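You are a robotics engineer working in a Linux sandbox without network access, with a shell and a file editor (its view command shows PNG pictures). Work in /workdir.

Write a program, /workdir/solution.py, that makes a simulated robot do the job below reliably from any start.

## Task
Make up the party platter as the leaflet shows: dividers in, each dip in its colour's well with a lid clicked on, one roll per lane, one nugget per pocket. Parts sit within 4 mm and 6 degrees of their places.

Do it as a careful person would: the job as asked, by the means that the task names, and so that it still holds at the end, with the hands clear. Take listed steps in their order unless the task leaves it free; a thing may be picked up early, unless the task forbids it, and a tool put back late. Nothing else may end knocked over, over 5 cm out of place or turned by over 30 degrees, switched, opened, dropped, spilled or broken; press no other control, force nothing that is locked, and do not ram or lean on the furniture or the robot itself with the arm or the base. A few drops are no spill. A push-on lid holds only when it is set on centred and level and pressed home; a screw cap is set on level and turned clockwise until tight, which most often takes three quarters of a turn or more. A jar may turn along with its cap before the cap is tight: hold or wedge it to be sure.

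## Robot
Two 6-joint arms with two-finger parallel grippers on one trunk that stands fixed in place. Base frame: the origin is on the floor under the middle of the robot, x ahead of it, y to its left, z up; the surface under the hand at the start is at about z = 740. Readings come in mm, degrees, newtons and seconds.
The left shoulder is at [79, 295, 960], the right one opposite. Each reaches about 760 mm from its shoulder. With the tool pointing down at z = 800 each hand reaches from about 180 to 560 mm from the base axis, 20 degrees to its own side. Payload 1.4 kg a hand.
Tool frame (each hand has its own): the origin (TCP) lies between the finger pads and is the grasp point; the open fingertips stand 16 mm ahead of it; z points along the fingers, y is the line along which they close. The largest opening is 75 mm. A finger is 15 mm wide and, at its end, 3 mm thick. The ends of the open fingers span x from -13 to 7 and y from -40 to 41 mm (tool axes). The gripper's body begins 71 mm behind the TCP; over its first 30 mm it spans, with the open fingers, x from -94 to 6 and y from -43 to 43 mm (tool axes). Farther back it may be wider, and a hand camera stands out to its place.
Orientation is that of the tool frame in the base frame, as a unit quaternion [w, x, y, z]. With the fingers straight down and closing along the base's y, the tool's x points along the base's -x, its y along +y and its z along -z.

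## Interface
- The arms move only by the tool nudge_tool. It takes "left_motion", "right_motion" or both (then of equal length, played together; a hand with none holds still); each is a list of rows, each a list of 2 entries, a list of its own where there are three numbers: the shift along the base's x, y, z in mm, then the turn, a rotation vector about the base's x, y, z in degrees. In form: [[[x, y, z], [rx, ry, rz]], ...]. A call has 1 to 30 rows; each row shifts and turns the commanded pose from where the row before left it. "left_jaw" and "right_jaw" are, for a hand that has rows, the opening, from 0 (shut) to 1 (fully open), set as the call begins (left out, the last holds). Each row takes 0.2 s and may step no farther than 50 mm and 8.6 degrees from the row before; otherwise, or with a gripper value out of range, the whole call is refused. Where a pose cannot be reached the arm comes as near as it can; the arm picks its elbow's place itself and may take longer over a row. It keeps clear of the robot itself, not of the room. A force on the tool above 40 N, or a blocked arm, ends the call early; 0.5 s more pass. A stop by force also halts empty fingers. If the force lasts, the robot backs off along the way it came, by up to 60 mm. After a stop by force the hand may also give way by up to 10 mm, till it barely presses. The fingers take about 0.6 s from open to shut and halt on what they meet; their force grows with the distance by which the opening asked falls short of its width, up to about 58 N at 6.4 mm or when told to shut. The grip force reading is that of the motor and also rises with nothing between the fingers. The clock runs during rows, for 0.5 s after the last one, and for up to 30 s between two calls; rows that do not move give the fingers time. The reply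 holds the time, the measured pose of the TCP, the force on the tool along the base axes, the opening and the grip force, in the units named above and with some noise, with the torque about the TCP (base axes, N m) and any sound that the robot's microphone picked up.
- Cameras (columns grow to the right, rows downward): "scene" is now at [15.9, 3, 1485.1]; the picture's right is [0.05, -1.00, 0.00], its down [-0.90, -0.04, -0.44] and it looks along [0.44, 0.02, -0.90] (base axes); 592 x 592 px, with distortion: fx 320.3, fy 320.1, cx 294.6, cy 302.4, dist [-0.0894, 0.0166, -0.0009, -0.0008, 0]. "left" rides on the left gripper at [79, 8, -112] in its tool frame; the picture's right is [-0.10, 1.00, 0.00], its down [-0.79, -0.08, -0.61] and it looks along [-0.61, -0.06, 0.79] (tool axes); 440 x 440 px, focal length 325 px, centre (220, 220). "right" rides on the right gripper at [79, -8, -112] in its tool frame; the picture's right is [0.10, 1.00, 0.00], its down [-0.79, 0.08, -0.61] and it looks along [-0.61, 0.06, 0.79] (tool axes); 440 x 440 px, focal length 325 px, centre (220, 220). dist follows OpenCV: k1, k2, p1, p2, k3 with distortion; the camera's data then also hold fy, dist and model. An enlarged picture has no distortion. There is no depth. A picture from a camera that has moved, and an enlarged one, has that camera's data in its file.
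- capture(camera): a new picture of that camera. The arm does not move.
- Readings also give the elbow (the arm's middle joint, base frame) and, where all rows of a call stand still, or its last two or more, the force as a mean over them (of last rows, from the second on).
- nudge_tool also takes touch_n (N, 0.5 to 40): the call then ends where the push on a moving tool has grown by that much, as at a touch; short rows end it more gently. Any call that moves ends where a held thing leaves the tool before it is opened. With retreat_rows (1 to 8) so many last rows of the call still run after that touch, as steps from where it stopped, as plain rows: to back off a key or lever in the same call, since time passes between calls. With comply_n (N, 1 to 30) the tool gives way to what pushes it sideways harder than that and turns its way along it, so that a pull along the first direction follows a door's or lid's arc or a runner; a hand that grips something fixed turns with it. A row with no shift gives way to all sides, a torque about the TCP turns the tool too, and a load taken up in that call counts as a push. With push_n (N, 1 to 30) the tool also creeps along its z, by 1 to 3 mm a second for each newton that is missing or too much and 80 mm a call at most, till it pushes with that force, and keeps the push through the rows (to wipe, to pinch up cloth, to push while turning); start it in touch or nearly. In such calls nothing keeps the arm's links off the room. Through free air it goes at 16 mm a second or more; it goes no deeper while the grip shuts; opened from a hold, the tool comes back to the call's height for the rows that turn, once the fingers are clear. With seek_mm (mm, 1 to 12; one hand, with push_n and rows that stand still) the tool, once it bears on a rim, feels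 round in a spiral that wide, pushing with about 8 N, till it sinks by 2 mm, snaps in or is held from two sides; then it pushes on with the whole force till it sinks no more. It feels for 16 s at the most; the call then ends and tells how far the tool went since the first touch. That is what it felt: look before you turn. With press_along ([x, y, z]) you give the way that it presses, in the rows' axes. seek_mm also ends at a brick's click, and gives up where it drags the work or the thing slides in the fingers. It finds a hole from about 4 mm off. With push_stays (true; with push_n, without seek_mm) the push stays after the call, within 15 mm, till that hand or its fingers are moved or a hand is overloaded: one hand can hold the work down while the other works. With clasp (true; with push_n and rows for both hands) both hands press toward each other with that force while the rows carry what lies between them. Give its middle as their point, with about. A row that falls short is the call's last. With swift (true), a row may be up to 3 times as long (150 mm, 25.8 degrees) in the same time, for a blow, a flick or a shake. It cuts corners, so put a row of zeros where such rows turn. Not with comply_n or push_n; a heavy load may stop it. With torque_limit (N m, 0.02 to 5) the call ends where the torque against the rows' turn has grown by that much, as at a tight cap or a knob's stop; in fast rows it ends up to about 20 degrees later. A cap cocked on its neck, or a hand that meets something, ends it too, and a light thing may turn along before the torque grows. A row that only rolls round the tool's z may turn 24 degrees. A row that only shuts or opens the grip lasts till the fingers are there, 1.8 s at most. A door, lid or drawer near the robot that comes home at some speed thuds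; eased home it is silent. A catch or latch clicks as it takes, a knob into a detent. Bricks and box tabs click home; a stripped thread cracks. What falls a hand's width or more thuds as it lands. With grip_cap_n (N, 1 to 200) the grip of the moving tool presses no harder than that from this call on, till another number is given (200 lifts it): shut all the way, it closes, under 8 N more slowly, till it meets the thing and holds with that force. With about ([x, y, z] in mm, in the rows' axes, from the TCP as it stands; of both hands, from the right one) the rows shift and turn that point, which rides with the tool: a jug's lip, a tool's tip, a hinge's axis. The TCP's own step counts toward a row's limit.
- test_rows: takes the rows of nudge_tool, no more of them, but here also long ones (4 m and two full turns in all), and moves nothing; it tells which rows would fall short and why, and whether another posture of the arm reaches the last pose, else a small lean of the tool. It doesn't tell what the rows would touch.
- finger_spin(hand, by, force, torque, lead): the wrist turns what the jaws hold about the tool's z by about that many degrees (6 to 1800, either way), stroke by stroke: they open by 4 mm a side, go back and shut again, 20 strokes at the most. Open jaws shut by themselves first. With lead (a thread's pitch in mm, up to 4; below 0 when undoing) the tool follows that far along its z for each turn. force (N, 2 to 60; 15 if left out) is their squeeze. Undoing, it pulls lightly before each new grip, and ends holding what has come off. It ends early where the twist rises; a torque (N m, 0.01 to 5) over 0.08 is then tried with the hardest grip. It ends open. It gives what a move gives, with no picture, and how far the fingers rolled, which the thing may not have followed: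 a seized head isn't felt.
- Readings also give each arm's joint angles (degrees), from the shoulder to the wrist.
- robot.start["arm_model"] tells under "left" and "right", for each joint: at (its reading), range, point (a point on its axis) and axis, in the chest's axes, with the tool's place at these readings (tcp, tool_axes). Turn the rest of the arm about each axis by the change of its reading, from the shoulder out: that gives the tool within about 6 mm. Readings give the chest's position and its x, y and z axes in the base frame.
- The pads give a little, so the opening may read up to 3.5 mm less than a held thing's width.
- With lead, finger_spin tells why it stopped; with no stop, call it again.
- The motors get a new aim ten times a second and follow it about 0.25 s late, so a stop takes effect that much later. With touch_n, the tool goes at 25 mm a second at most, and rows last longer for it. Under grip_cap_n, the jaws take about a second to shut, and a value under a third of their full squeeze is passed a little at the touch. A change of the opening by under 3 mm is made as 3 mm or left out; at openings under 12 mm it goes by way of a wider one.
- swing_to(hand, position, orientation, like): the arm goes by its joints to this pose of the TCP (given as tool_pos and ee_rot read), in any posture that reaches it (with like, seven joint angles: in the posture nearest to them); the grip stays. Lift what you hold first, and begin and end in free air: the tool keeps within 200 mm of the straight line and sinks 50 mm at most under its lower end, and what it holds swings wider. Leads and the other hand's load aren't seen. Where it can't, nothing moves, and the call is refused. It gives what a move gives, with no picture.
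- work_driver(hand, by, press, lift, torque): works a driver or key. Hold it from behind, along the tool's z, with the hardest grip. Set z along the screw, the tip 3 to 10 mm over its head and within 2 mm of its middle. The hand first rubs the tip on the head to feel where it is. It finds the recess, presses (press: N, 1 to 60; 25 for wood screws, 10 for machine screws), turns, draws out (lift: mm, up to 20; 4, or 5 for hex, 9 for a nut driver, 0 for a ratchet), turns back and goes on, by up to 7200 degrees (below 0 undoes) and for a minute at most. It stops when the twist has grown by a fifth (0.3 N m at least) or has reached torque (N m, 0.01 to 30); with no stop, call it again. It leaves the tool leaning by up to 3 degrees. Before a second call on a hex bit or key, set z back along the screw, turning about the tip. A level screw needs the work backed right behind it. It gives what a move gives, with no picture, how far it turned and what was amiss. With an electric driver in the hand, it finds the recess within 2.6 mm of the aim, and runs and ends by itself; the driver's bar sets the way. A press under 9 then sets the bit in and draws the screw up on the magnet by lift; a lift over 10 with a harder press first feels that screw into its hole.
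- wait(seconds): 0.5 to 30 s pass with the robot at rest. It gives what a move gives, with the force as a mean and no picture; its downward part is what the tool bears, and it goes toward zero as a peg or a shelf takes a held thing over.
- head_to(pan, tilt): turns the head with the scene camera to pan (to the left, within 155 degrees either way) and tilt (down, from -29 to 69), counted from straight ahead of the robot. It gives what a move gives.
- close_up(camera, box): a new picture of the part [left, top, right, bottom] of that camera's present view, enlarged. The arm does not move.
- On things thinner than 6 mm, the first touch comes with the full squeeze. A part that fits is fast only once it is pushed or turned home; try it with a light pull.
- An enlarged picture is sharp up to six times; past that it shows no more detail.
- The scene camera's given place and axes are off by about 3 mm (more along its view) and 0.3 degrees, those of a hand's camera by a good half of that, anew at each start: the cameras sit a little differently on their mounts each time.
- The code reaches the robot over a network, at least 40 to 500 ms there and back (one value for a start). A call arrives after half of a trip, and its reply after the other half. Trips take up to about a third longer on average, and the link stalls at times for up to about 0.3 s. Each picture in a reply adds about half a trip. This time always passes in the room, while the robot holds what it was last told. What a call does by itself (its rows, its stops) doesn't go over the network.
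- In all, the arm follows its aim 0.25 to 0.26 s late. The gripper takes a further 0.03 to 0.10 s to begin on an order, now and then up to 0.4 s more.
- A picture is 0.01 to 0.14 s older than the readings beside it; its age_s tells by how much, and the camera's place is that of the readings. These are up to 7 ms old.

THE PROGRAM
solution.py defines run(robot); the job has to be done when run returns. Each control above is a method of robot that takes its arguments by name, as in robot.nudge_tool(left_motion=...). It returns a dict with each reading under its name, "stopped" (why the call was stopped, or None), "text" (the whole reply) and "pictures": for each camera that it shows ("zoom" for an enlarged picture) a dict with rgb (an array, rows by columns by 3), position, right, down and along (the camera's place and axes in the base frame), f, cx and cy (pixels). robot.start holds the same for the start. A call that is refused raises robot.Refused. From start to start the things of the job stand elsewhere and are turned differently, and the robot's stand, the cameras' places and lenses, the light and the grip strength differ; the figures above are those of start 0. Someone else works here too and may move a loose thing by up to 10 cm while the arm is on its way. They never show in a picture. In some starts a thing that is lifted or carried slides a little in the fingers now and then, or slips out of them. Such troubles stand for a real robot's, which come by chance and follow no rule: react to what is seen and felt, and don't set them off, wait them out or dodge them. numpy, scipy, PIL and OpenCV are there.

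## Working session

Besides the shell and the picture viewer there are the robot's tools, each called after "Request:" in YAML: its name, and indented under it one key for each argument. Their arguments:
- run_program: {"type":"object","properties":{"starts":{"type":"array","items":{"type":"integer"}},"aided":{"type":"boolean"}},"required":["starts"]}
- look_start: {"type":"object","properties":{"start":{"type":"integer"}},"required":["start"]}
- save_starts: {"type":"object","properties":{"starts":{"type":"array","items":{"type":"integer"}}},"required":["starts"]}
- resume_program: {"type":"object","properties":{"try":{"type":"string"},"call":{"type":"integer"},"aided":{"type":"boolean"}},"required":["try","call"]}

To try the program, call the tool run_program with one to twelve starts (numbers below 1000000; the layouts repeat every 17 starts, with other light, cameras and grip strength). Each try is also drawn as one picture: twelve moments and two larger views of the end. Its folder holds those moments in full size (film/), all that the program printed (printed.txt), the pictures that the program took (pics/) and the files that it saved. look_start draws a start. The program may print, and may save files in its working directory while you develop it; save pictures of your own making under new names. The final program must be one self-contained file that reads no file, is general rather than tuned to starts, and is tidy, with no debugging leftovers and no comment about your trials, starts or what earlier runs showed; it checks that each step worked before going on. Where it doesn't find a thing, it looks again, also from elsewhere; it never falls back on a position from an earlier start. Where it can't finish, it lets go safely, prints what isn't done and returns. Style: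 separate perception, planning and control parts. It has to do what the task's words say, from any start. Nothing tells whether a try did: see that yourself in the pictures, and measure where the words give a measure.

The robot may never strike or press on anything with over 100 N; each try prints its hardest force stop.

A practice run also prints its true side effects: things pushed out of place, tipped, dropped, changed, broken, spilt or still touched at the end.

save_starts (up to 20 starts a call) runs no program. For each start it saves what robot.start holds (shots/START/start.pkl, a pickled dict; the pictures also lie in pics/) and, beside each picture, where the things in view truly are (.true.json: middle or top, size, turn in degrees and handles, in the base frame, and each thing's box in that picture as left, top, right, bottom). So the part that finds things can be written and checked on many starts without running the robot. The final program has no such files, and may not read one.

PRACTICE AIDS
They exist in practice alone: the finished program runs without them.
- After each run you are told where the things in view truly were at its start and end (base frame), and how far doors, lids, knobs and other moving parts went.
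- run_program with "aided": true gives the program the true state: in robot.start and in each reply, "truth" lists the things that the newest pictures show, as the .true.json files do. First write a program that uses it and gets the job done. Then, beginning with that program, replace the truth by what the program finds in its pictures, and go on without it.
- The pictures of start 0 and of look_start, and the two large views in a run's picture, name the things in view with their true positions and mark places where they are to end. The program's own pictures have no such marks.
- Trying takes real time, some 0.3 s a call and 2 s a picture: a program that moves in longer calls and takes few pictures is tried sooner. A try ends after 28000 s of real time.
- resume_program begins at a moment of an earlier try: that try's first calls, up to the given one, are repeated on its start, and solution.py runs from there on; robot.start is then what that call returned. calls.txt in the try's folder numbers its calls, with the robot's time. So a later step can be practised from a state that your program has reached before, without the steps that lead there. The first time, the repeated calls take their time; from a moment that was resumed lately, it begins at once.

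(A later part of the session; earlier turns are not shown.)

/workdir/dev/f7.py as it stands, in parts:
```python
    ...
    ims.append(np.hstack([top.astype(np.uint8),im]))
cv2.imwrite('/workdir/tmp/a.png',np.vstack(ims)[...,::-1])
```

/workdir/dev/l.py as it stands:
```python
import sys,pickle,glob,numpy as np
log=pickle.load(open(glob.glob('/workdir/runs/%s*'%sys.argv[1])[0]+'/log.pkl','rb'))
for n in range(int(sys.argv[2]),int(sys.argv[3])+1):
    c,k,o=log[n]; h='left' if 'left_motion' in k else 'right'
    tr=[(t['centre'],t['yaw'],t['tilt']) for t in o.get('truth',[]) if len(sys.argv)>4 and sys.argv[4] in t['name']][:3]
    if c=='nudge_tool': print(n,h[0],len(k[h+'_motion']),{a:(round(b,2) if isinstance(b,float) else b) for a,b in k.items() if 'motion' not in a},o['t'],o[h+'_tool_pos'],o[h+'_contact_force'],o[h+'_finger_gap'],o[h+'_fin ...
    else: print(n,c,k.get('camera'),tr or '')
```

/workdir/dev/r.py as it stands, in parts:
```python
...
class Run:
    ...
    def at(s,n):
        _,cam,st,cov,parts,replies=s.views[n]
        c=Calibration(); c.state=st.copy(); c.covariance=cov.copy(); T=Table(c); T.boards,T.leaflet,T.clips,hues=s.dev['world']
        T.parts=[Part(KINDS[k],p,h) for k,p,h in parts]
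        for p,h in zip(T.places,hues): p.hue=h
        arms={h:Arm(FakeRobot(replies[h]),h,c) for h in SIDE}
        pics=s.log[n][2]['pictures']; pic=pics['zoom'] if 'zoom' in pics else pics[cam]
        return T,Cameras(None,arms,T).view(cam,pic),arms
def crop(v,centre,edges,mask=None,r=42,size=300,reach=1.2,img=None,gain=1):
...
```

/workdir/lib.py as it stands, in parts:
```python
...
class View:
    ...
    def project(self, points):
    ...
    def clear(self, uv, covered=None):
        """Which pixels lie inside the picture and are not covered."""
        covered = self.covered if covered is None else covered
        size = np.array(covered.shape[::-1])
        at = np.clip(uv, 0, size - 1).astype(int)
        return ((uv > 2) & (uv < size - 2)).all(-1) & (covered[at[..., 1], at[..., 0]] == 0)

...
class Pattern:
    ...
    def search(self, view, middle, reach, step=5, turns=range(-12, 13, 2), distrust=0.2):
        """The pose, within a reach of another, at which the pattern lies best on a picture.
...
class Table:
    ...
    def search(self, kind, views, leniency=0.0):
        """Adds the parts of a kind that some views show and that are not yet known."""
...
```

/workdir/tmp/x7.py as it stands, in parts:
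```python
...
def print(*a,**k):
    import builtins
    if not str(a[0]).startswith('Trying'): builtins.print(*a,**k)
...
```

View /workdir/runs/039_start155/film.png

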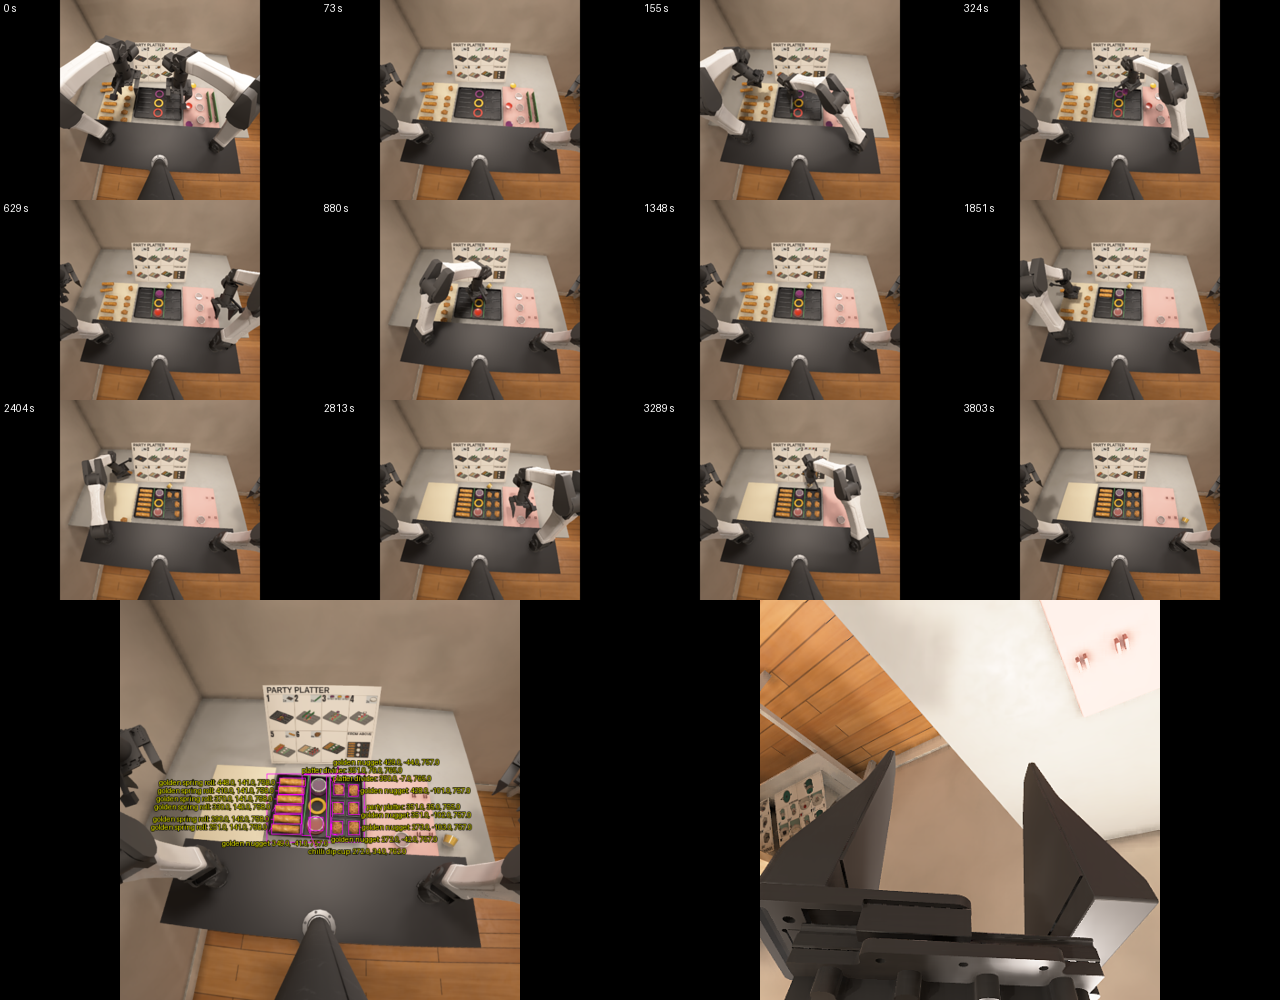

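```bash
cd /workdir; python3 dev/l.py 039_start155 166 186 | cut -c1-220; cd dev; cat > g1.py <<'EOF'
from r import *
R=Run('039_start155')
ns=[n for n in sorted(R.views) if 164<=n<=270]
ims=[]
for n in ns:
    T,v,arms=R.at(n)
    c=np.array([515,-235,760.])
    if v.clear(v.project(c[None]))[0] and len(ims)<10:
        im=crop(v,c,[],r=110,size=320); cv2.putText(im,'%d %s'%(n,v.camera),(3,14),0,.5,(0,0,255)); ims.append(im)
while len(ims)<10: ims.append(ims[0]*0)
cv2.imwrite('/workdir/tmp/a.png',np.vstack([np.hstack(ims[:5]),np.hstack(ims[5:])])[...,::-1])
for n,(name,args,o) in enumerate(R.log):
    for t in o.get('truth') or []:
        if 'mustard' in t['name']: print(n,t['centre'],t['tilt'],t['yaw'])
EOF
python3 g1.py | awk '{k=$2$3$4$5; if(k!=p) print; p=k}'
```

```text
166 capture right 
167 r 26 {} 363.7 [516.5, -230.2, 817.4] [2.2, 1.2, -0.4] 65.5 0.0   
168 r 8 {} 365.9 [516.3, -231.2, 810.2] [1.6, 0.1, 0.3] 65.5 0.0   
169 r 4 {} 367.3 [515.8, -229.9, 806.5] [-4.4, -1.7, 0.2] 65.5 0.0   
170 r 3 {} 368.6 [516.8, -230.3, 805.6] [-0.6, -0.2, -0.8] 65.5 0.0   
171 r 7 {} 370.6 [514.8, -230.8, 798.4] [-0.3, 0.9, 0.5] 65.5 0.0   
172 r 4 {} 372.0 [515.2, -231.4, 792.6] [-2.3, -0.5, 1.3] 65.5 0.1   
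173 r 4 {} 373.5 [515.5, -230.4, 789.2] [-2.3, -0.8, -0.3] 65.5 0.1   
174 r 4 {} 374.9 [516.9, -230.1, 787.9] [-1.0, -0.5, 0.8] 65.5 0.1   
175 r 3 {} 376.1 [515.2, -231.2, 785.5] [0.6, 0.8, 0.9] 65.5 0.1   
176 r 9 {'grip_cap_n': 10, 'right_jaw': 0.0} 379.6 [515.8, -231.3, 784.9] [-0.6, 0.0, 0.1] 49.7 12.1   
177 r 12 {} 382.6 [515.5, -231.5, 831.8] [0.2, 0.1, -1.6] 49.7 11.8   
178 r 23 {} 385.3 [475.3, -111.2, 835.6] [-6.2, -3.4, -0.7] 35.6 0.0  stopped in row 8 (right hand): the held thing left the tool; the comma 
179 r 10 {} 387.9 [475.9, -109.4, 836.8] [-0.1, -0.7, 0.0] 0.0 0.1   
180 capture right 
181 r 30 {} 394.9 [377.1, -407.0, 996.4] [3.7, -0.7, 0.8] 0.0 0.0   
182 r 21 {} 399.7 [266.4, -462.6, 1044.3] [1.4, 0.0, 1.4] 0.0 0.0   
183 close_up scene 
184 close_up scene 
185 close_up scene 
186 r 21 {'right_jaw': 1.0} 406.4 [210.8, -215.7, 899.8] [0.4, -0.8, 0.1] 74.9 0.0   
```

View /workdir/tmp/a.png

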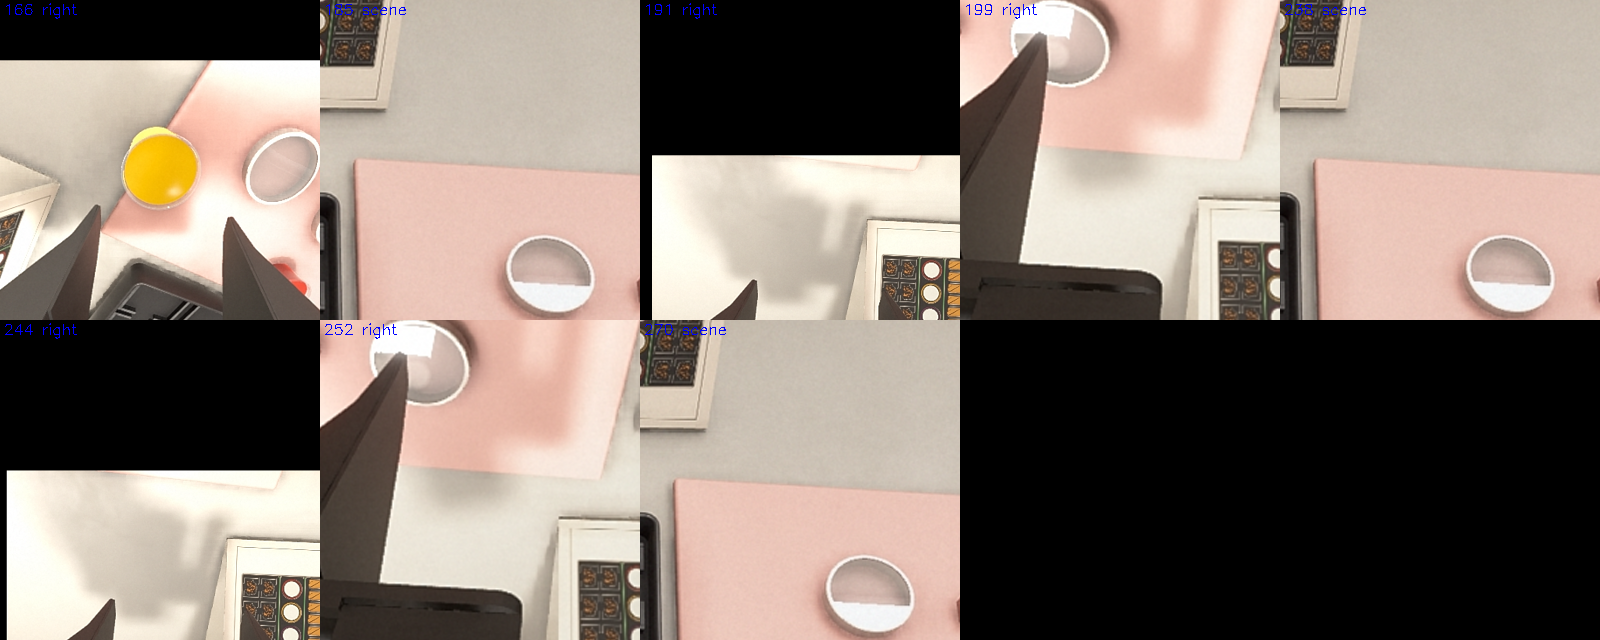

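```bash
cd /workdir/dev; cat > g1.py <<'EOF'
from r import *
R=Run('039_start155')
ims=[]
for n in (180,183,185,236,443,458,460,563):
    if n not in R.views: print('no',n); continue
    T,v,arms=R.at(n)
    im=cv2.resize(v.rgb.astype(np.uint8),(440,440),interpolation=cv2.INTER_AREA); cv2.putText(im,'%d %s'%(n,v.camera),(3,14),0,.5,(0,0,255)); ims.append(im)
while len(ims)<8: ims.append(ims[0]*0)
cv2.imwrite('/workdir/tmp/a.png',np.vstack([np.hstack(ims[:4]),np.hstack(ims[4:])])[...,::-1])
EOF
python3 g1.py; cd ..; grep -h "held thing left" -B6 runs/0[23]*/out.txt | grep "MOVE\|held thing" | grep -B1 "held thing" | grep MOVE | awk '{print $5}' | sed 's/(.*//' | sort | uniq -c; ls runs | grep -c "^0[23]"; sed -n '/def search/,$p' src/60_table.py
```

```text
      3 dip
      1 lid
      8 nugget
     66 roll
123
    def search(self, kind, views, leniency=0.0):
        """Adds the parts of a kind that some views show and that are not yet known."""
        guesses = []
        for view in views:
            mask = view.covered.copy()
            for other in self.parts:
                if other.kind is kind or other.kind.food and kind.food:
                    view.cover(mask, other.corners)
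            guesses += [(score - 0.15 * sum(norm(lead - pose[:3, 3]) < 25 for lead in self.false_leads), pose, view)
                        for score, pose in search_parts(view, kind, mask)
                        if score > CONVINCING[kind][0] * (1 - leniency) and self.on_table(pose)]
        for _, pose, view in sorted(guesses, key=lambda guess: -guess[0]):
            if len(self.parts_of(kind)) == kind.count:
                break
            drop = self.resting(kind, pose)[0][2, 3] - pose[2, 3]
            part = Part(kind, shifted(pose, (pose[:3, 3] - view.eye) * drop / (pose[2, 3] - view.eye[2])))
            if not self.taken(part):
                fit = self.locate(part, [view], 9)
                part.pose = fit.pose
                if fit.visible >= self.MANY_POINTS and convincing(kind, fit, leniency) and not self.taken(part):
                    part.hue = hue_at(view, apply(fit.pose, lathe((8, SAUCE_LEVEL), (18, SAUCE_LEVEL))))
                    self.parts.append(part)

    def taken(self, part):
        """Whether what was found at a pose is already accounted for."""
        rivals = [other for other in self.parts if not (part.kind is LID and other.kind is CUP)]
        return any(within(other.pose, other.kind.half + 4, part.centre) for other in rivals)
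```

View /workdir/tmp/a.png

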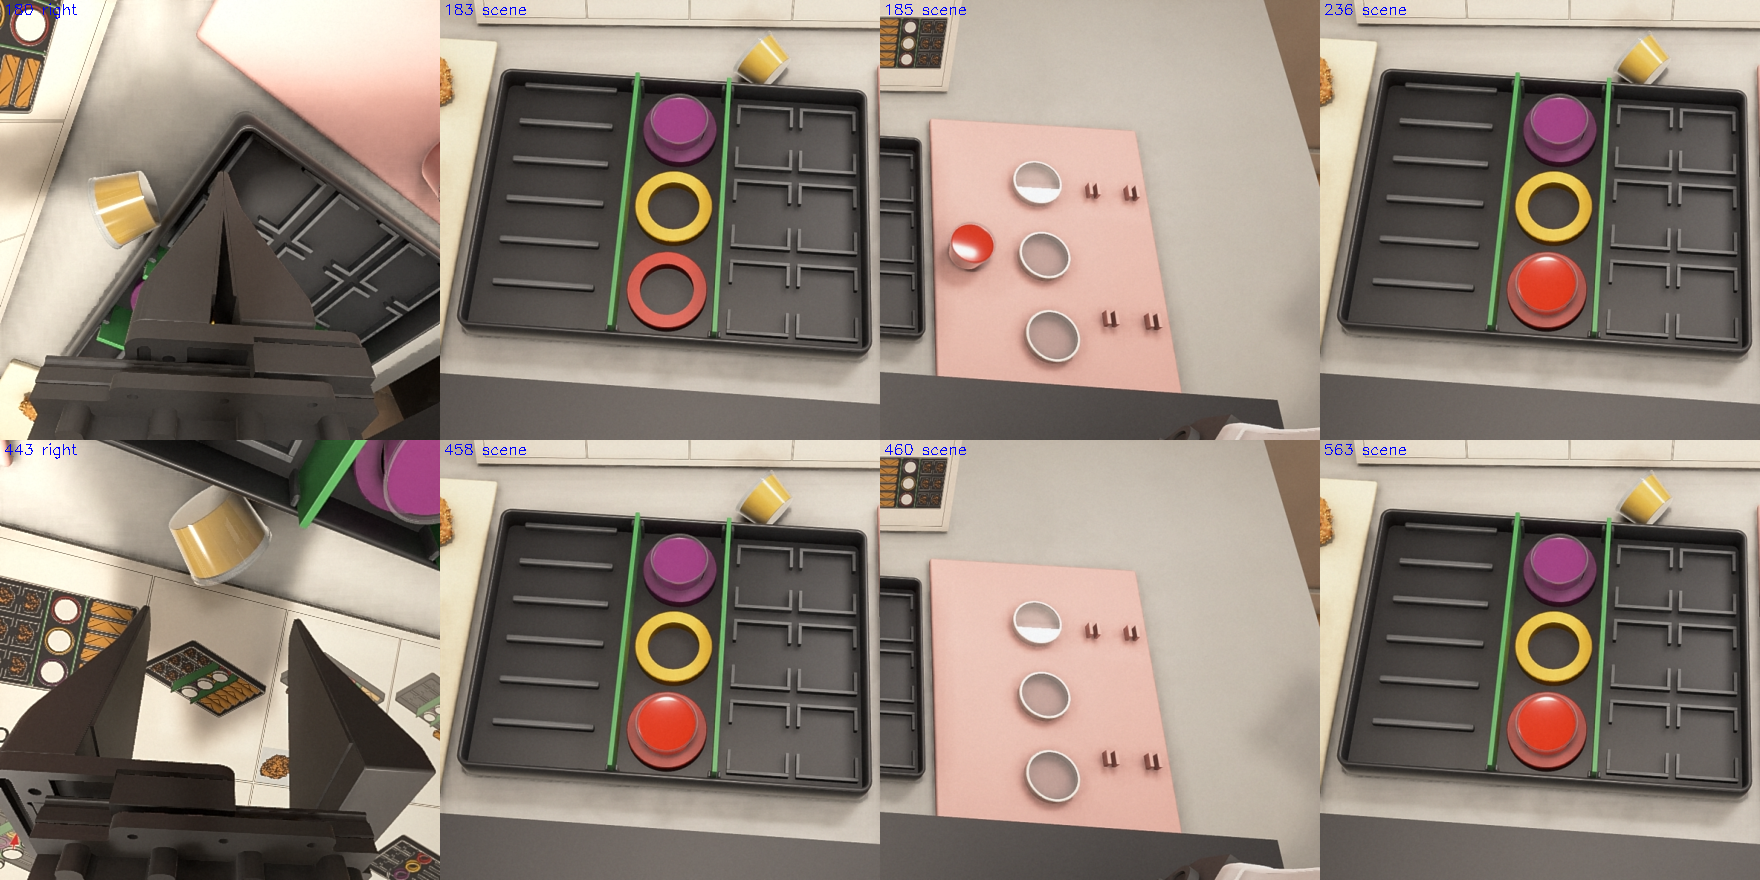

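```bash
cd /workdir/dev; cat > g2.py <<'EOF'
import glob,re,pickle,collections,numpy as np
tot=collections.Counter(); runs=0
for d in sorted(glob.glob('/workdir/runs/0*/out.txt')):
    name=d.split('/')[3]
    if name[:3] not in('023','024','025','026','027','034','035','038','039'): continue
    runs+=1
    L=open(d).read().split('\n'); mv=None; last=None
    for l in L:
        if 'MOVE' in l: mv=l
        if l.startswith('  shut') and mv: tot[re.search(r'MOVE . (\w+)',mv).group(1)]+=1; last=l
        if 'SETBACK' in l and ('held thing' in l or 'slipped' in l):
            n=int(l.split()[0][1:]); 
            print(name,' '.join(mv.split()[3:]),'|',last.strip(),'| #%d'%n,re.search(r'row \d+|slipped',l).group(0))
print(runs,tot)
EOF
python3 g2.py
```

```text
025_start1 r dip(477,-246)->(330,-14) c0.0 y0 t0 l0 a0 g51/66/60 | shut 49.6 9.8 | #132 row 9
025_start1 l nugget(678,243)->(330,-92) c8.8 y-60 t42 l0 a0 g50/65/55 | shut 34.2 8.2 | #696 row 4
025_start5 l nugget(562,335)->(263,-30) c10.2 y-90 t0 l-14 a0 g47/63/53 | shut 42.0 4.5 | #667 row 4
025_start6 l nugget(185,331)->(342,-33) c7.9 y60 t-20 l0 a0 g47/62/56 | shut 43.7 2.9 | #806 row 7
027_start27 l nugget(631,368)->(325,275)* c30.2 y135 t52 l-20 a0 g44/60/50 | shut 37.7 4.6 | #829 row 6
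027_start34 l nugget(624,236)->(325,200)* c9.6 y180 t10 l-14 a0 g36/51/45 | shut 35.8 7.4 | #842 row 5
034_start58 l roll(361,51)->(363,54) c4.7 y180 t-10 l0 a-17 g28/35/33 | shut 25.6 2.0 | #488 row 12
034_start58 l roll(482,50)->(481,53) c3.8 y180 t10 l0 a2 g28/38/33 | shut 25.6 2.5 | #515 row 4
034_start58 l roll(359,43)->(363,54) c11.4 y180 t0 l-12 a30 g28/34/33 | shut 25.8 1.3 | #539 row 7
034_start58 l roll(359,46)->(363,54) c11.6 y180 t0 l-12 a30 g28/34/33 | shut 26.2 1.5 | #559 row 8
034_start59 l roll(374,486)->(341,139) c2.9 y0 t0 l-6 a0 g28/43/33 | shut 22.1 1.0 | #485 row 3
034_start59 l roll(583,424)->(301,139) c8.6 y180 t-10 l0 a-17 g28/35/33 | shut 25.1 1.9 | #620 row 13
034_start59 l roll(342,141)->(341,139) c2.2 y0 t0 l0 a0 g28/38/37 | shut 22.2 0.4 | #638 row 4
034_start59 l roll(342,142)->(341,139) c2.8 y180 t0 l0 a-14 g28/38/37 | shut 22.3 0.9 | #657 row 5
034_start59 l roll(302,136)->(301,139) c4.4 y180 t0 l0 a-14 g28/38/33 | shut 26.4 1.2 | #700 row 5
038_start86 r dip(441,-261)->(331,-14) c0.0 y0 t0 l0 a0 g51/66/60 | shut 49.6 10.4 | #186 row 12
038_start90 l roll(238,428)->(319,154) c1.4 y0 t0 l0 a0 g28/44/33 | shut 25.9 2.4 | #409 row 15
038_start98 l roll(405,421)->(395,127) c1.2 y0 t0 l0 a0 g28/44/33 | shut 26.2 1.5 | #409 row 21
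039_start155 r dip(510,-230)->(350,33) c0.2 y120 t-5 l0 a0 g50/65/59 | shut 49.7 12.1 | #178 row 8
039_start161 l roll(493,467)->(380,139) c1.4 y0 t0 l0 a0 g28/44/33 | shut 26.0 1.7 | #382 row 14
039_start168 l roll(356,305)->(509,39) c2.0 y0 t-10 l0 a2 g28/44/33 | shut 26.0 1.9 | #371 row 11
039_start86 l roll(515,376)->(389,91) c1.0 y180 t0 l0 a0 g28/44/33 | shut 26.1 1.8 | #394 row 14
75 Counter({'nugget': 771, 'roll': 558, 'dip': 241, 'lid': 229, 'divider': 160})
```

```bash
cd /workdir; for r in 039_start86 039_start168; do tail -22 runs/$r/out.txt | cut -c1-160; ls runs/$r; done; for x in "038_start90 405 411" "038_start98 405 411" "039_start161 378 384"; do python3 dev/l.py $x | cut -c1-150; done
```

```text
  seen #435 [ 5.0  1.3  0.1 -8.9 -1.7 -8.0] (57, 75) ERR [ 1.0  0.8 -2.0] yaw 1 tilt 20
  down #445 10 miss [-0.4  0.2  0.1 -0.0 -0.0  0.0] 
  shut 25.7 2.1
  held #449 [-0.6  0.6 -0.0 -0.2  0.4 -0.5] ('roll', 57, 63) platter (38, 38) ERR [ 0.2 -1.6 -1.4] yaw 0 tilt 3
  down #456 7 miss [-0.7  0.1 -0.2  0.1  0.1 -0.2] 
  put #459 (113, 122) [-1.0  0.5 -0.1] [ 1.1  0.7] ERR [ 0.1 -0.9 -0.6] yaw 1 tilt 2
#459 t1083 MOVE l roll(507,86)->(507,92) c6.4 y0 t-10 l0 a2 g28/35/33
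  seen #462 [ 0.4  5.5 -0.2  1.1  0.1  0.2] (121, 124) ERR [ 0.3  0.4 -0.7] yaw 1 tilt 2
  down #472 8 miss [-1.1  1.0 -0.1  0.2  0.4  0.0] 
  shut 26.1 1.9
  held #476 [-0.6  0.7  3.1  0.1  2.6 -0.6] ('roll', 74, 80) platter (35, 38) ERR [ 0.1  0.7 -2.8] yaw 1 tilt 3
  down #483 7 miss [-0.1  0.1  0.7 -0.1 -0.2  0.0] 
  put #486 (119, 125) [ 1.1  0.1 -0.0] [ 1.1  3.0] ERR [ 0.8 -0.7 -0.5] yaw 1 tilt 2
#486 t1144 MOVE l roll(293,419)->(349,91) c1.5 y180 t0 l0 a0 g28/44/33
  seen #489 [-1.8  5.7  1.4 -4.8 -5.7 -1.3] (121, 126) ERR [-2.3  2.9  0.7] yaw -0 tilt 2
  down #497 8 miss [-0.3 -0.5 -0.4 -0.1  0.1  0.1] 
  shut 25.6 2.4
  held #501 [-3.2  0.3 -0.1 -0.0  0.2 -0.1] ('roll', 49, 52) platter (36, 36) ERR [ 0.7 -1.0  1.1] yaw 0 tilt 6
  down #508 7 miss [-0.0  0.6 -0.6  0.2  0.1 -0.3] 
  put #511 (120, 122) [-1.6 -0.4  0.0] [ 1.7  1.5] ERR [ 0.2 -2.0 -0.5] yaw 0 tilt 2
#511 t1206 MOVE l roll(592,431)->(310,91) c4.5 y0 t30 l0 a8 g28/44/33
  seen #513 [-3.5  1.8  0.7 -1.0 -3.9  0.9] (82, 82) ERR [-5.5  2.2 -1.1] yaw 0 tilt 2
out.txt
pics
printed.txt
solution.py
  shut 23.6 4.3
  held #444 [-1.5  0.7 -0.2 -0.0 -0.3  0.5] ('roll', 63, 63) platter (45, 50) ERR [-0.6 -0.7  1.1] yaw -0 tilt 3
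  down #452 8 miss [ 0.2  0.0 -0.8 -0.2  0.1 -0.2] 
  put #455 (121, 123) [-1.0 -1.6 -0.1] [ 1.9  1.1] ERR [-0.5 -1.5 -0.6] yaw 1 tilt 0
#455 t1074 MOVE l roll(472,305)->(391,38) c1.4 y180 t0 l0 a0 g28/44/33
  seen #457 [ 2.5  3.9  0.1  0.5 -0.5  0.1] (120, 125) ERR [ 1.4  2.7 -0.3] yaw 0 tilt 0
  down #465 8 miss [ 0.3  0.9  0.1 -0.1 -0.1  0.0] 
  shut 26.0 1.9
  held #469 [-0.0  0.9  0.2 -0.0 -0.2 -0.5] ('roll', 51, 58) platter (43, 46) ERR [ 0.2  0.5  2.0] yaw 1 tilt 1
  down #476 7 miss [-0.4  0.6  0.5  0.1  0.0  0.1] 
  put #479 (120, 123) [-1.1 -1.1 -0.1] [ 1.6  0.5] ERR [ 0.1 -1.2 -0.6] yaw 0 tilt 0
#479 t1127 MOVE l roll(588,306)->(351,38) c2.9 y180 t0 l6 a0 g28/43/33
  seen #481 [ 2.2  4.2 -0.1 -0.5 -0.2 -0.7] (120, 125) ERR [ 0.3  3.2 -0.4] yaw 0 tilt 0
  down #489 8 miss [ 0.1 -0.5 -0.2  0.1 -0.0 -0.1] 
  shut 25.7 1.4
  held #493 [-1.7  0.5  0.7  0.1  0.1  0.6] ('roll', 60, 65) platter (45, 47) ERR [-0.4 -0.2  1.6] yaw -0 tilt 1
  down #500 7 miss [-0.8  0.5 -1.0  0.2  0.2 -0.1] 
  tips up #501 [ 0.1 -0.2  2.8]
  put #504 (108, 123) [ 0.5 -1.1 -0.1] [ 1.2  0.3] ERR [ 1.2 -1.3 -0.6] yaw -0 tilt 2
#508 survey [2, 3, 3, 6, 6]
#508 t745 MOVE r nugget(294,154)->(529,-202) c2.2 y180 t20 l0 a0 g35/50/44
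  seen #511 [ 1.7 -0.3 -0.2  0.0 -0.4 -0.7] (70, 70) ERR [ 0.7 -2.3 -0.1] yaw -0 tilt 0
out.txt
pics
printed.txt
solution.py
405 l 4 {} 973.4 [241.7, 427.5, 778.6] [0.1, -0.3, 1.2] 44.5 0.0   
406 l 4 {} 975.1 [242.0, 428.7, 774.5] [0.4, -0.9, 1.2] 44.5 0.1   
407 l 9 {'grip_cap_n': 2.5, 'left_jaw': 0.0} 979.0 [241.1, 427.3, 773.4] [1.1, 1.1, -0.3] 25.9 2.4   
408 l 12 {} 982.2 [242.5, 428.5, 826.8] [-1.3, 0.1, -0.8] 25.9 1.6   
409 l 22 {} 987.1 [327.7, 196.5, 823.5] [0.2, -0.1, -0.3] 0.0 45.9  stopped in row 15 (left hand): the held thing left the tool; the comma 
410 l 10 {} 990.0 [327.7, 196.5, 823.5] [0.4, 1.1, -0.6] 0.0 46.5   
411 capture left 
405 l 4 {} 992.9 [405.6, 419.1, 778.2] [-1.8, -0.1, 0.5] 44.5 0.0   
406 l 4 {} 994.6 [406.8, 419.7, 774.2] [-0.1, -0.2, 0.7] 44.5 0.0   
407 l 9 {'grip_cap_n': 2.5, 'left_jaw': 0.0} 998.5 [405.5, 418.7, 772.5] [-0.6, 0.1, 0.8] 26.2 1.5   
408 l 12 {} 1001.8 [405.9, 418.4, 824.1] [-0.2, 0.3, -0.9] 26.2 2.0   
409 l 22 {} 1007.8 [395.3, 128.4, 826.4] [0.2, -0.4, -0.7] 0.0 31.5  stopped in row 21 (left hand): the held thing left the tool; the comma 
410 l 10 {} 1010.6 [395.3, 128.2, 826.4] [0.0, -0.3, 0.1] 0.0 31.8   
411 capture left 
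378 l 7 {} 811.2 [493.1, 476.8, 779.6] [0.5, 0.1, 0.8] 43.5 0.0   
379 l 4 {} 812.6 [492.5, 476.1, 773.9] [-1.7, 0.1, 0.2] 43.5 0.1   
380 l 9 {'grip_cap_n': 2.5, 'left_jaw': 0.0} 816.0 [492.1, 475.8, 772.5] [0.8, 0.0, 0.6] 26.0 1.7   
381 l 13 {} 819.2 [493.8, 474.9, 824.5] [-0.4, 0.8, -1.4] 26.0 1.2   
382 l 24 {} 823.6 [451.2, 207.6, 833.4] [2.7, -0.1, 1.4] 0.8 0.0  stopped in row 14 (left hand): the held thing left the tool; the comma 
383 l 10 {} 826.2 [451.2, 207.8, 833.5] [0.7, -0.5, -0.1] 0.8 0.1   
384 capture left 
```

```bash
cd /workdir; cat src/55_sight.py; sed -n '140,$p' src/40_views.py
```

```text
# ======================================================================================
# Perception: the parts, the boards and the leaflet
# ======================================================================================

def hue(view):
    return wrap(cv2.cvtColor(smooth(view.rgb, 0.8), cv2.COLOR_RGB2HSV)[..., 0] - 20) + 20


def golden(view):
    return ramp(view.layer(hue), 14, 20) * ramp(view.layer(hue), 43, 38)


def crust(view):
    return ramp(view.layer(colourfulness), 0.36, 0.48) * golden(view)


def sauce(view):
    return ramp(view.layer(colourfulness), 0.32, 0.46) * (1 - golden(view)) * (view.layer(hue) < 75)


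def browning(view):
    rgb = smooth(view.rgb, 0.8)
    return (rgb[..., 0] - rgb[..., 2]) / (rgb.max(2) + 12)


def greenness(view):
    rgb = smooth(view.rgb, 0.7)
    return rgb[..., 1] - np.maximum(rgb[..., 0], rgb[..., 2])


def bright_green(view):
    """Brightest on a divider's top edge; its faces are darker, or mirror what is near."""
    return np.maximum(view.layer(greenness), 0) * smooth(view.rgb[..., 1], 0.7) / 150


def green(view):
    """Even all over a divider, so that it falls off at its outline."""
    return ramp(view.layer(greenness) / (smooth(view.rgb[..., 1], 0.7) + 25), 0.03, 0.2)


def whiteness(view):
    return np.log(smooth(view.rgb.min(2), 0.6) + 20)


def hue_at(view, points):
    """The hue of the colourful ones among some points."""
    uv = view.project(points)[None]
    weight = sample(view.layer(colourfulness), uv)[0] ** 4 * view.clear(uv[0]) + 1e-9
    at = np.clip(uv[0], 0, np.array(view.covered.shape[::-1]) - 1).astype(int)
    return float(np.angle(weight @ np.exp(1j * DEG * view.layer(hue)[at[:, 1], at[:, 0]])) / DEG)


def ring_edges(view, pose, radius, z, side, layer, least):
    ring = circle(60)
    points, outward = apply(pose, ring * radius + UP * z), ring @ pose[:3, :3].T
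    return Edges(points, across(view, points, np.cross(pose[:3, 2], outward), outward * side), layer, least)


def divider_edges(view, pose):
    """The stripe of the top edge, and the outline of the ends: upright from the side, else a corner."""
    (length, width, height), (along, sideways, upward) = DIVIDER_RIDGE, pose[:3, :3].T
    ridge = apply(pose, np.linspace((4 - length, 0, height), (length - 4, 0, height), 40))
    m = across(view, ridge, along, sideways)
    stripe = width * (m @ sideways) * view.focal[0] / np.maximum(view.local(ridge)[:, 2], 20)
    edges, eye = [Edges(ridge, m, bright_green, 2, stripe, swells=False)], apply(inverse(pose), view.eye)
    for x in (-length, length):
        near = -1 if eye[0] / x > 1 else 1
        if abs(eye[1]) > 0.4 * eye[2]:
            tangent, end = upward, [(x, near * width * np.sign(eye[1]), z) for z in (-4.5, -1.5, 1.5, 4.5)]
        else:
            tangent, end = sideways, [(x, y, height if near > 0 else -DIVIDER.half[2]) for y in (-0.5, 0.5)]
        end = apply(pose, end)
        edges.append(Edges(end, across(view, end, tangent, along * x), green, 0.1, weight=2.0, farther=2.0))
    return edges


def cup_edges(view, pose):
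    """The border of the sauce or of the lip in front of it, the pale lip's outline, and a lifted cup's foot."""
    border, lip = (ring_edges(view, pose, radius, z, 1, colourfulness, 0.04)
                   for radius, z in ((SAUCE_RADIUS, SAUCE_LEVEL), (CUP_LIP[0], CUP.half[2])))
    hidden = ((border.points - lip.points) * lip.outward).sum(1) > 0
    border.points[hidden] = lip.points[hidden]
    edges = [border, replace(ring_edges(view, pose, CUP_LIP[1], CUP.half[2], 1, whiteness, 0.08), sure=False)]
    if pose[2, 3] > TABLE + 2 * RIM_TOP:
        points, outward = silhouette(view, apply(pose, CUP.hull), 1.5)
        low = apply(inverse(pose), points)[:, 2] < 4
        edges.append(Edges(points[low], outward[low], redness_of_light, 10, sure=False))
    return edges


def part_edges(view, kind, pose):
    if kind is DIVIDER:
        return divider_edges(view, pose)
    if kind is LID:
        return [ring_edges(view, pose, radius, LID.half[2], side, whiteness, 0.03)
                for radius, side in ((LID.half[0], 1), (LID_INNER, -1))]
    if kind is CUP:
        return cup_edges(view, pose)
    return [Edges(*silhouette(view, apply(pose, kind.outline), 2.0), browning, 0.04)]


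# How far a part may lie from where it is expected in the hand, along the tool's axes.
IN_HAND = {DIVIDER: spread([3, 1, 1.5], [1, 2, 1]), CUP: spread([3, 1.5, 1.5], [2, 4, 2]), LID: spread([3, 1.5, 1], [2, 3, 2]),
           ROLL: spread([4, 1.5, 1.5], [1.2, 1.2, 3]), NUGGET: spread([4, 2, 1.5], [4, 4, 8])}


def squashed(kind, direction, amount):
    """A soft kind as it looks in the fingers: squeezed along a direction, and a little longer."""
    across_grip = kind.outline @ direction
    share = amount / np.ptp(across_grip)
    return replace(kind, outline=(kind.outline - np.outer(across_grip, direction) * share) * [1.035, 1, 1])


def divider_slide(views, pose):
    """How far along its length a divider seems to lie from a pose that is right in all else."""
    along, slides = np.arange(-220, 221, 4), np.arange(-100, 101, 4)
    points, votes = apply(pose, np.outer(along, [1, 0, 0]) + UP * 8), np.zeros(len(along))
    for view, covered in views:
        uv = view.project(points)
        votes += (sample(view.layer(green), uv[None])[0] - 0.5) * (view.clear(uv, covered) & (view.local(points)[:, 2] > 20))
    return slides[np.argmax((abs(along - slides[:, None]) <= DIVIDER.half[0]) @ votes - abs(slides) / 40)]


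def fit_part(kind, views, expected, doubt, start=None, reach=5.0):
    """views: pairs of a view and the mask of what hides the part in it."""
    noise, swell = (0.8, 0.7) if kind.food else (0.45, 2.0 if kind is DIVIDER else 1e-3)
    reaches = np.geomspace(reach, 2.5 * noise, 4)

    def edges_at(pose):
        return [(view, edges, covered) for view, covered in views for edges in part_edges(view, kind, pose)]

    fit = fit_pose(edges_at, expected, doubt, reaches, noise, start, swell)
    if kind is DIVIDER and abs(slide := divider_slide(views, fit.pose)) > 6:
        start = shifted(fit.pose, slide * fit.pose[:3, 0])
        along = start[:3, 0] * ((start - expected)[:3, 3] @ start[:3, 0])
        slid = fit_pose(edges_at, shifted(expected, along), doubt, reaches, noise, start, swell)
        return max(fit, slid, key=lambda fit: fit.share)
    return fit


def table_grid(z, step):
    return ground_grid((130, -680), (860, 680), z, step)


def search_dividers(view, covered):
    grid = table_grid(TABLE + BOARD + DIVIDER.half[2], 2)
    top, seen = view.flatten(view.layer(greenness) / (view.rgb[..., 1] + 25), grid, covered)
    count, labels = cv2.connectedComponents(((top > 0.08) & seen).astype(np.uint8))
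    found = []
    for points in (grid[labels == k] for k in range(1, count)):
        if len(points) > 120:
            spreads, axes = np.linalg.eigh(np.cov(points[:, :2].T))
            length = np.sqrt(3 * spreads[1]) / DIVIDER.half[0]
            yaw = wrap(np.arctan2(axes[1, 1], axes[0, 1]) / DEG, 180)
            found.append((min(length, 1 / length), frame(points.mean(0), rz(yaw))))
    return found


def search_parts(view, kind, covered):
    """Rough poses at which parts of a kind may lie, each with a score up to about one."""
    def bands(points):
        radius = np.linalg.norm(points, axis=-1)
        if kind is LID:
            off = abs(radius - (LID.half[0] + LID_INNER) / 2)
            return off < 1.3, (off > 2.5) & (off < 5)
        outside = radius - SAUCE_RADIUS if kind is CUP else outside_box(points, kind.half, 6 if kind is ROLL else 15)
        return outside < -2, (outside > 3) & (outside < 9)

    if kind is DIVIDER:
        return search_dividers(view, covered)
    image, level, step = {LID: (4 * view.layer(whiteness), LID.half[2], 1), CUP: (1.4 * view.layer(sauce), SAUCE_LEVEL, 2)
                          }.get(kind, (view.layer(crust), 0, 2))
    yaws = [0] if kind.round else np.arange(0, 180, 6 if kind is ROLL else 15)
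    grid = table_grid(TABLE + BOARD + kind.half[2] + level, step)
    found = search_shape(view, image, grid, bands, kind.half[0] + 10, yaws, kind.count + 6, 1.7 * kind.half[1], covered)
    return [(score, shifted(pose, -UP * level)) for score, pose in found]


    score, turn, found = np.max(scores, 0), np.argmax(scores, 0), []
    for _ in range(count):
        at = np.unravel_index(score.argmax(), score.shape)
        found.append((float(score[at]), frame(grid[at], rz(yaws[turn[at]]))))
        score[np.linalg.norm(grid - grid[at], axis=-1) < apart] = -1
    return found


@dataclass
class Edges:
    """Points of a model at which a layer of the picture falls off, or shows a bright stripe."""
    points: np.ndarray
    outward: np.ndarray        # across the edge, at right angles to the line of sight
    layer: object
    least: float               # the weakest step that counts
    half_width: float = 0.0    # of a stripe, in pixels
    weight: float = 1.0
    farther: float = 1.0       # how many times farther than others they are looked for
    sure: bool = True          # whether they show against any background
    swells: bool = True        # whether they move out when the outline seems wider


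def across(view, points, tangents, outward):
    m = unit(np.cross(tangents, points - view.eye))
    return m * np.sign((m * outward).sum(-1, keepdims=True))


def silhouette(view, points, spacing):
    """Evenly spread points on the outline of a convex body, and the directions out of it."""
    uv = view.project(points).astype(np.float32)
    ring = points[cv2.convexHull(uv, returnPoints=False)[:, 0]]
    ring = np.vstack([ring, ring[:1]])
    run = np.r_[0, np.cumsum(np.linalg.norm(np.diff(view.project(ring), axis=0), axis=1))]
    step = spacing * view.scale(points.mean(0))

    def at(s):
        return np.column_stack([np.interp(s % run[-1], run, ring[:, k]) for k in range(3)])

    s = np.linspace(0, run[-1], max(int(run[-1] / step), 8), endpoint=False)
    found = at(s)
    return found, across(view, found, at(s + step / 2) - at(s - step / 2), found - points.mean(0))


def find_edges(view, edges, reach, covered=None):
    """Looks across each edge. Gives its offset in mm, whether it is in view and whether it was found."""
    uv = view.project(edges.points)
    normal = unit(edges.outward @ view.pose[:3, :2])
    tangent = normal[:, ::-1] * [1, -1]
    pixels = ((view.project(edges.points + edges.outward) - uv) * normal).sum(1)
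    span = max(reach * float(np.median(pixels)), 1.5)
    offsets = np.linspace(-span, span, min(2 * int(span * 3) + 1, 81))
    image = view.layer(edges.layer)

    def line(at):
        return sum(sample(image, uv[:, None] + normal[:, None] * at[..., None] + tangent[:, None] * k)
                   for k in (-1.5, 0, 1.5)) / 3

    def fall(at):
        at = np.broadcast_to(at, (len(uv), len(offsets)))
        return line(at - 0.8) - line(at + 0.8)

    width = np.reshape(edges.half_width, (-1, 1))
    step = np.minimum(fall(offsets + width), -fall(offsets - width)) if width.any() else fall(offsets)
    best = (step * (1 - 0.4 * (offsets / span) ** 2)).argmax(1)
    inner = best.clip(1, len(offsets) - 2)
    a, b, c = (step[np.arange(len(uv)), inner + k] for k in (-1, 0, 1))
    offset = offsets[inner] + (offsets[1] - offsets[0]) * np.clip((a - c) / np.minimum(a - 2 * b + c, -1e-6) / 2, -1, 1)
    visible = view.clear(uv, covered) & (view.local(edges.points)[:, 2] > 20)
    found = visible & (best == inner) & (b > edges.least) & view.clear(uv + normal * offset[:, None], covered)
    return offset / np.maximum(pixels, 1e-3), visible, found


@dataclass
class Fit:
    pose: np.ndarray
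    information: np.ndarray    # what the edges alone tell of the pose
    matched: int
    visible: int

    @property
    def share(self):
        return self.matched / max(self.visible, 1)


def fit_pose(edges_at, expected, doubt, reaches, noise, start=None, swell=1e-3):
    """Moves a model until its edges lie on those of the pictures.

    edges_at(pose) lists (view, edges, covered). doubt is the covariance of the expected pose,
    reaches tell how far to look in each round, noise is the scatter of one edge point, and swell
    is by how much the whole outline may be wider or narrower than the model's.
    """
    pose = expected if start is None else start
    prior = np.diag(np.full(7, swell ** -2.0))
    prior[:6, :6] = np.linalg.inv(doubt)
    fit = Fit(pose, np.zeros((6, 6)), 0, 0)
    for reach in reaches:
        rows, offsets, weights, visible = [np.zeros((0, 7))], [np.zeros(0)], [np.zeros((0, 2))], 0
        for view, edges, covered in edges_at(pose):
            if len(edges.points):
                offset, shown, found = find_edges(view, edges, reach * edges.farther, covered)
                m = edges.outward[found]
                rows.append(np.c_[m, np.cross(edges.points[found] - pose[:3, 3], m) * DEG, np.full(len(m), edges.swells)])
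                offsets.append(offset[found])
                weights.append(np.tile([edges.weight, edges.farther], (len(m), 1)))
                visible += int((shown if edges.sure else found).sum())
        J, offset, (weight, farther) = np.vstack(rows), np.concatenate(offsets), np.vstack(weights).T
        away, change = np.r_[difference(expected, pose), 0], np.zeros(7)
        for width in np.geomspace(max(reach, noise), max(reach / 5, noise), 6):
            w = weight / (1 + ((offset - J @ change) / (width * farther)) ** 2) ** 2 / noise ** 2
            information = J.T @ (J * w[:, None])
            change = np.linalg.solve(information + prior, J.T @ (w * offset) + prior @ away)
        pose = changed(pose, change[:6])
        fit = Fit(pose, information[:6, :6], int((abs(offset - J @ change) < 1.5 * noise).sum()), visible)
    return fit


def spread(shift, turn):
    return np.diag(np.r_[np.broadcast_to(shift, 3), np.broadcast_to(turn, 3)] ** 2.0)
```

```bash
cd /workdir; sed -n '1,/def resting/p' src/60_table.py; sed -n '1,36p;110,$p' src/30_parts.py
```

```text
# ======================================================================================
# Perception: what is known of the table
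# ======================================================================================

def within(pose, half, points):
    return outside_box(apply(inverse(pose), points), half) < 0


# For each kind: the least score of its outline in a search, and the least share of its edges that must be found.
CONVINCING = {DIVIDER: (0.6, 0.7), CUP: (0.35, 0.45), LID: (0.35, 0.55), ROLL: (0.8, 0.6), NUGGET: (0.8, 0.78)}


def convincing(kind, fit, leniency=0.0):
    return fit.visible >= 16 and fit.share > CONVINCING[kind][1] * (1 - leniency)


class Table:
    """The platter, the boards, the leaflet and every part that has been found."""
    MANY_POINTS = 30

    def __init__(self, calibration):
        self.calibration = calibration
        self.boards, self.leaflet, self.clips, self.parts = [], None, [], []
        self.false_leads = []      # where a part seemed to be, but a closer look did not find it
        self.places = [Place.at(kind, spot) for kind, spots in LEAFLET_STEPS for spot in spots]

    # ---- where things are

    @property
    def platter(self):
        return self.calibration.platter()

    def goal(self, place):
        return self.platter @ place.pose

    def on_platter(self, pose):
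        return bool(within(self.platter, PLATTER_HALF, pose[:3, 3]))

    def on_table(self, pose):
        """The table's near edge runs just short of the boards."""
        return pose[0, 3] > min(board[0, 3] for board in self.boards) - BOARD_HALF[0] - 25

    def parts_of(self, kind):
        return [part for part in self.parts if part.kind is kind]

    def places_of(self, kind):
        return [place for place in self.places if place.kind is kind]

    def ground(self, points):
        """The height of the table, a board or the platter at some points."""
        on_board = np.any([within(board, BOARD_HALF, points) for board in self.boards], 0)
        relief = platter_relief(apply(inverse(self.platter), points))
        return TABLE + np.where(relief > 0, relief, BOARD * on_board)

    def suits(self, part, place):
        if part.kind is CUP:
            return place is min(self.places_of(CUP), key=lambda well: abs(wrap(well.hue - part.hue)))
        return part.kind is place.kind

    def miss(self, part, place):
        """How far a part is from a place: in mm and in degrees."""
        off = inverse(self.goal(place)) @ part.pose
        turn = 0.0 if part.kind.round else abs(wrap(heading(off), 180))
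        pitch = np.arcsin(min(abs(off[2, 0]), 1)) / DEG
        rise = max(off[2, 3] + abs(off[2, 0]) * DIVIDER.half[0] * (part.kind is DIVIDER), 0)
        return float(np.hypot(norm(off[:2, 3]), rise)), float(np.hypot(turn, slant(off) if part.kind.round else pitch))

    def occupant(self, place):
        """The part that lies at a place, however badly."""
        near = [part for part in self.parts_of(place.kind) if self.miss(part, place)[0] < 19]
        return min(near, key=lambda part: self.miss(part, place)[0], default=None)

    def settled(self, part):
        return any(self.occupant(place) is part and self.suits(part, place) for place in self.places_of(part.kind))

    def blocker(self, place):
        """The part that lies at a place or reaches into it."""
        def intrudes(part):
            points = apply(inverse(self.goal(place)) @ part.pose, surface(-0.8 * part.kind.half, 0.8 * part.kind.half, 6))
            return (outside_box(points, place.kind.half, min(place.kind.half[:2])) < 0).any() and not self.settled(part)

        return self.occupant(place) or next(filter(intrudes, self.parts), None)

    def stacked(self, part, kind):
        """The lid on a cup, or the cup under a lid."""
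        return next((other for other in self.parts_of(kind) if {kind, part.kind} == {CUP, LID}
                     and norm((other.centre - part.centre)[:2]) < 19), None)

    def board_beside(self, kind, pose):
        """The side, 1 or -1, on which a roll on the table lies along a board's edge; else 0."""
        lines = np.array([[(x, y, 0) for x in range(-40, 41, 20)] for y in (-20, 0, 20)])
        right, under, left = self.ground(apply(frame(pose[:3, 3], rz(heading(pose))), lines)) - TABLE
        return 0 if kind is not ROLL or under.any() else int(np.median(left) == BOARD) - int(np.median(right) == BOARD)

    def resting(self, kind, pose):
# ======================================================================================
# The platter and its parts
# ======================================================================================

TABLE = 740.0
BOARD, BOARD_HALF = 8.0, np.array([172.5, 128.0])
BOARD_TOP = block([*BOARD_HALF, 0])[[0, 2, 6, 4]] + UP * BOARD
LEAFLET = np.array([(x, y, z) for y in (-210, 210) for x, z in ((0, 0), (150, 262), (190, 0))], float)

# The platter's frame lies on the table under its middle, with y toward the lanes.
PLATTER_HALF = np.array([125.1, 170.0])
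FLOOR, RIB_TOP, RING_TOP, RIM_TOP = 6.0, 11.2, 16.4, 26.6
RING_INNER, RING_OUTER = 22.45, 33.95
WELLS = [(x, 0.0) for x in (78.0, 0.0, -78.0)]
SLOTS = [(0.0, 42.4), (0.0, -42.4)]
LANE_PITCH, RIB_SPAN = 39.45, (62.4, 149.1)
LANES = [(k * LANE_PITCH, 106.0) for k in (2.5, 1.5, 0.5, -0.5, -1.5, -2.5)]
POCKETS = [(x, y) for y in (-136.0, -78.0) for x in (78.0, 0.0, -78.0)]
POCKET_HALF = np.array([31.5, 24.5])


def platter_relief(points):
    """The platter's height at points of its own frame."""
    x, y = points[..., 0], points[..., 1]
    rim = outside_box(points, PLATTER_HALF)
    low_walls = (abs(wrap(x, LANE_PITCH)) < 1.7) & (y > RIB_SPAN[0]) & (y < RIB_SPAN[1])
    high_walls = abs(abs(y) - SLOTS[0][1]) < 6
    for pocket in POCKETS:
        low_walls |= abs(outside_box(points[..., :2] - pocket, POCKET_HALF)) < 1.7
    for well in WELLS:
        high_walls |= abs(np.hypot(x - well[0], y - well[1]) - (RING_INNER + RING_OUTER) / 2) < 6
    return np.select([rim > 0, rim > -3.2, high_walls, low_walls], [0, RIM_TOP, RING_TOP, RIB_TOP], FLOOR)


@dataclass(frozen=True, eq=False)
class Kind:
@dataclass(eq=False)
class Place:
    """Where the leaflet wants a part, in the platter's frame."""
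    kind: Kind
    pose: np.ndarray
    hue: float = 0.0           # of a well's ring
    clicked: bool = False      # the lid at this place has gone home
    balked: bool = False       # it has been pressed in vain
    tries: int = 0

    @classmethod
    def at(cls, kind, spot):
        foot = FLOOR + (2 * CUP.half[2] - LID_OVERLAP if kind is LID else 0)
        return cls(kind, frame((*spot, foot + kind.half[2]), rz(90 if kind is ROLL else 0)))
```

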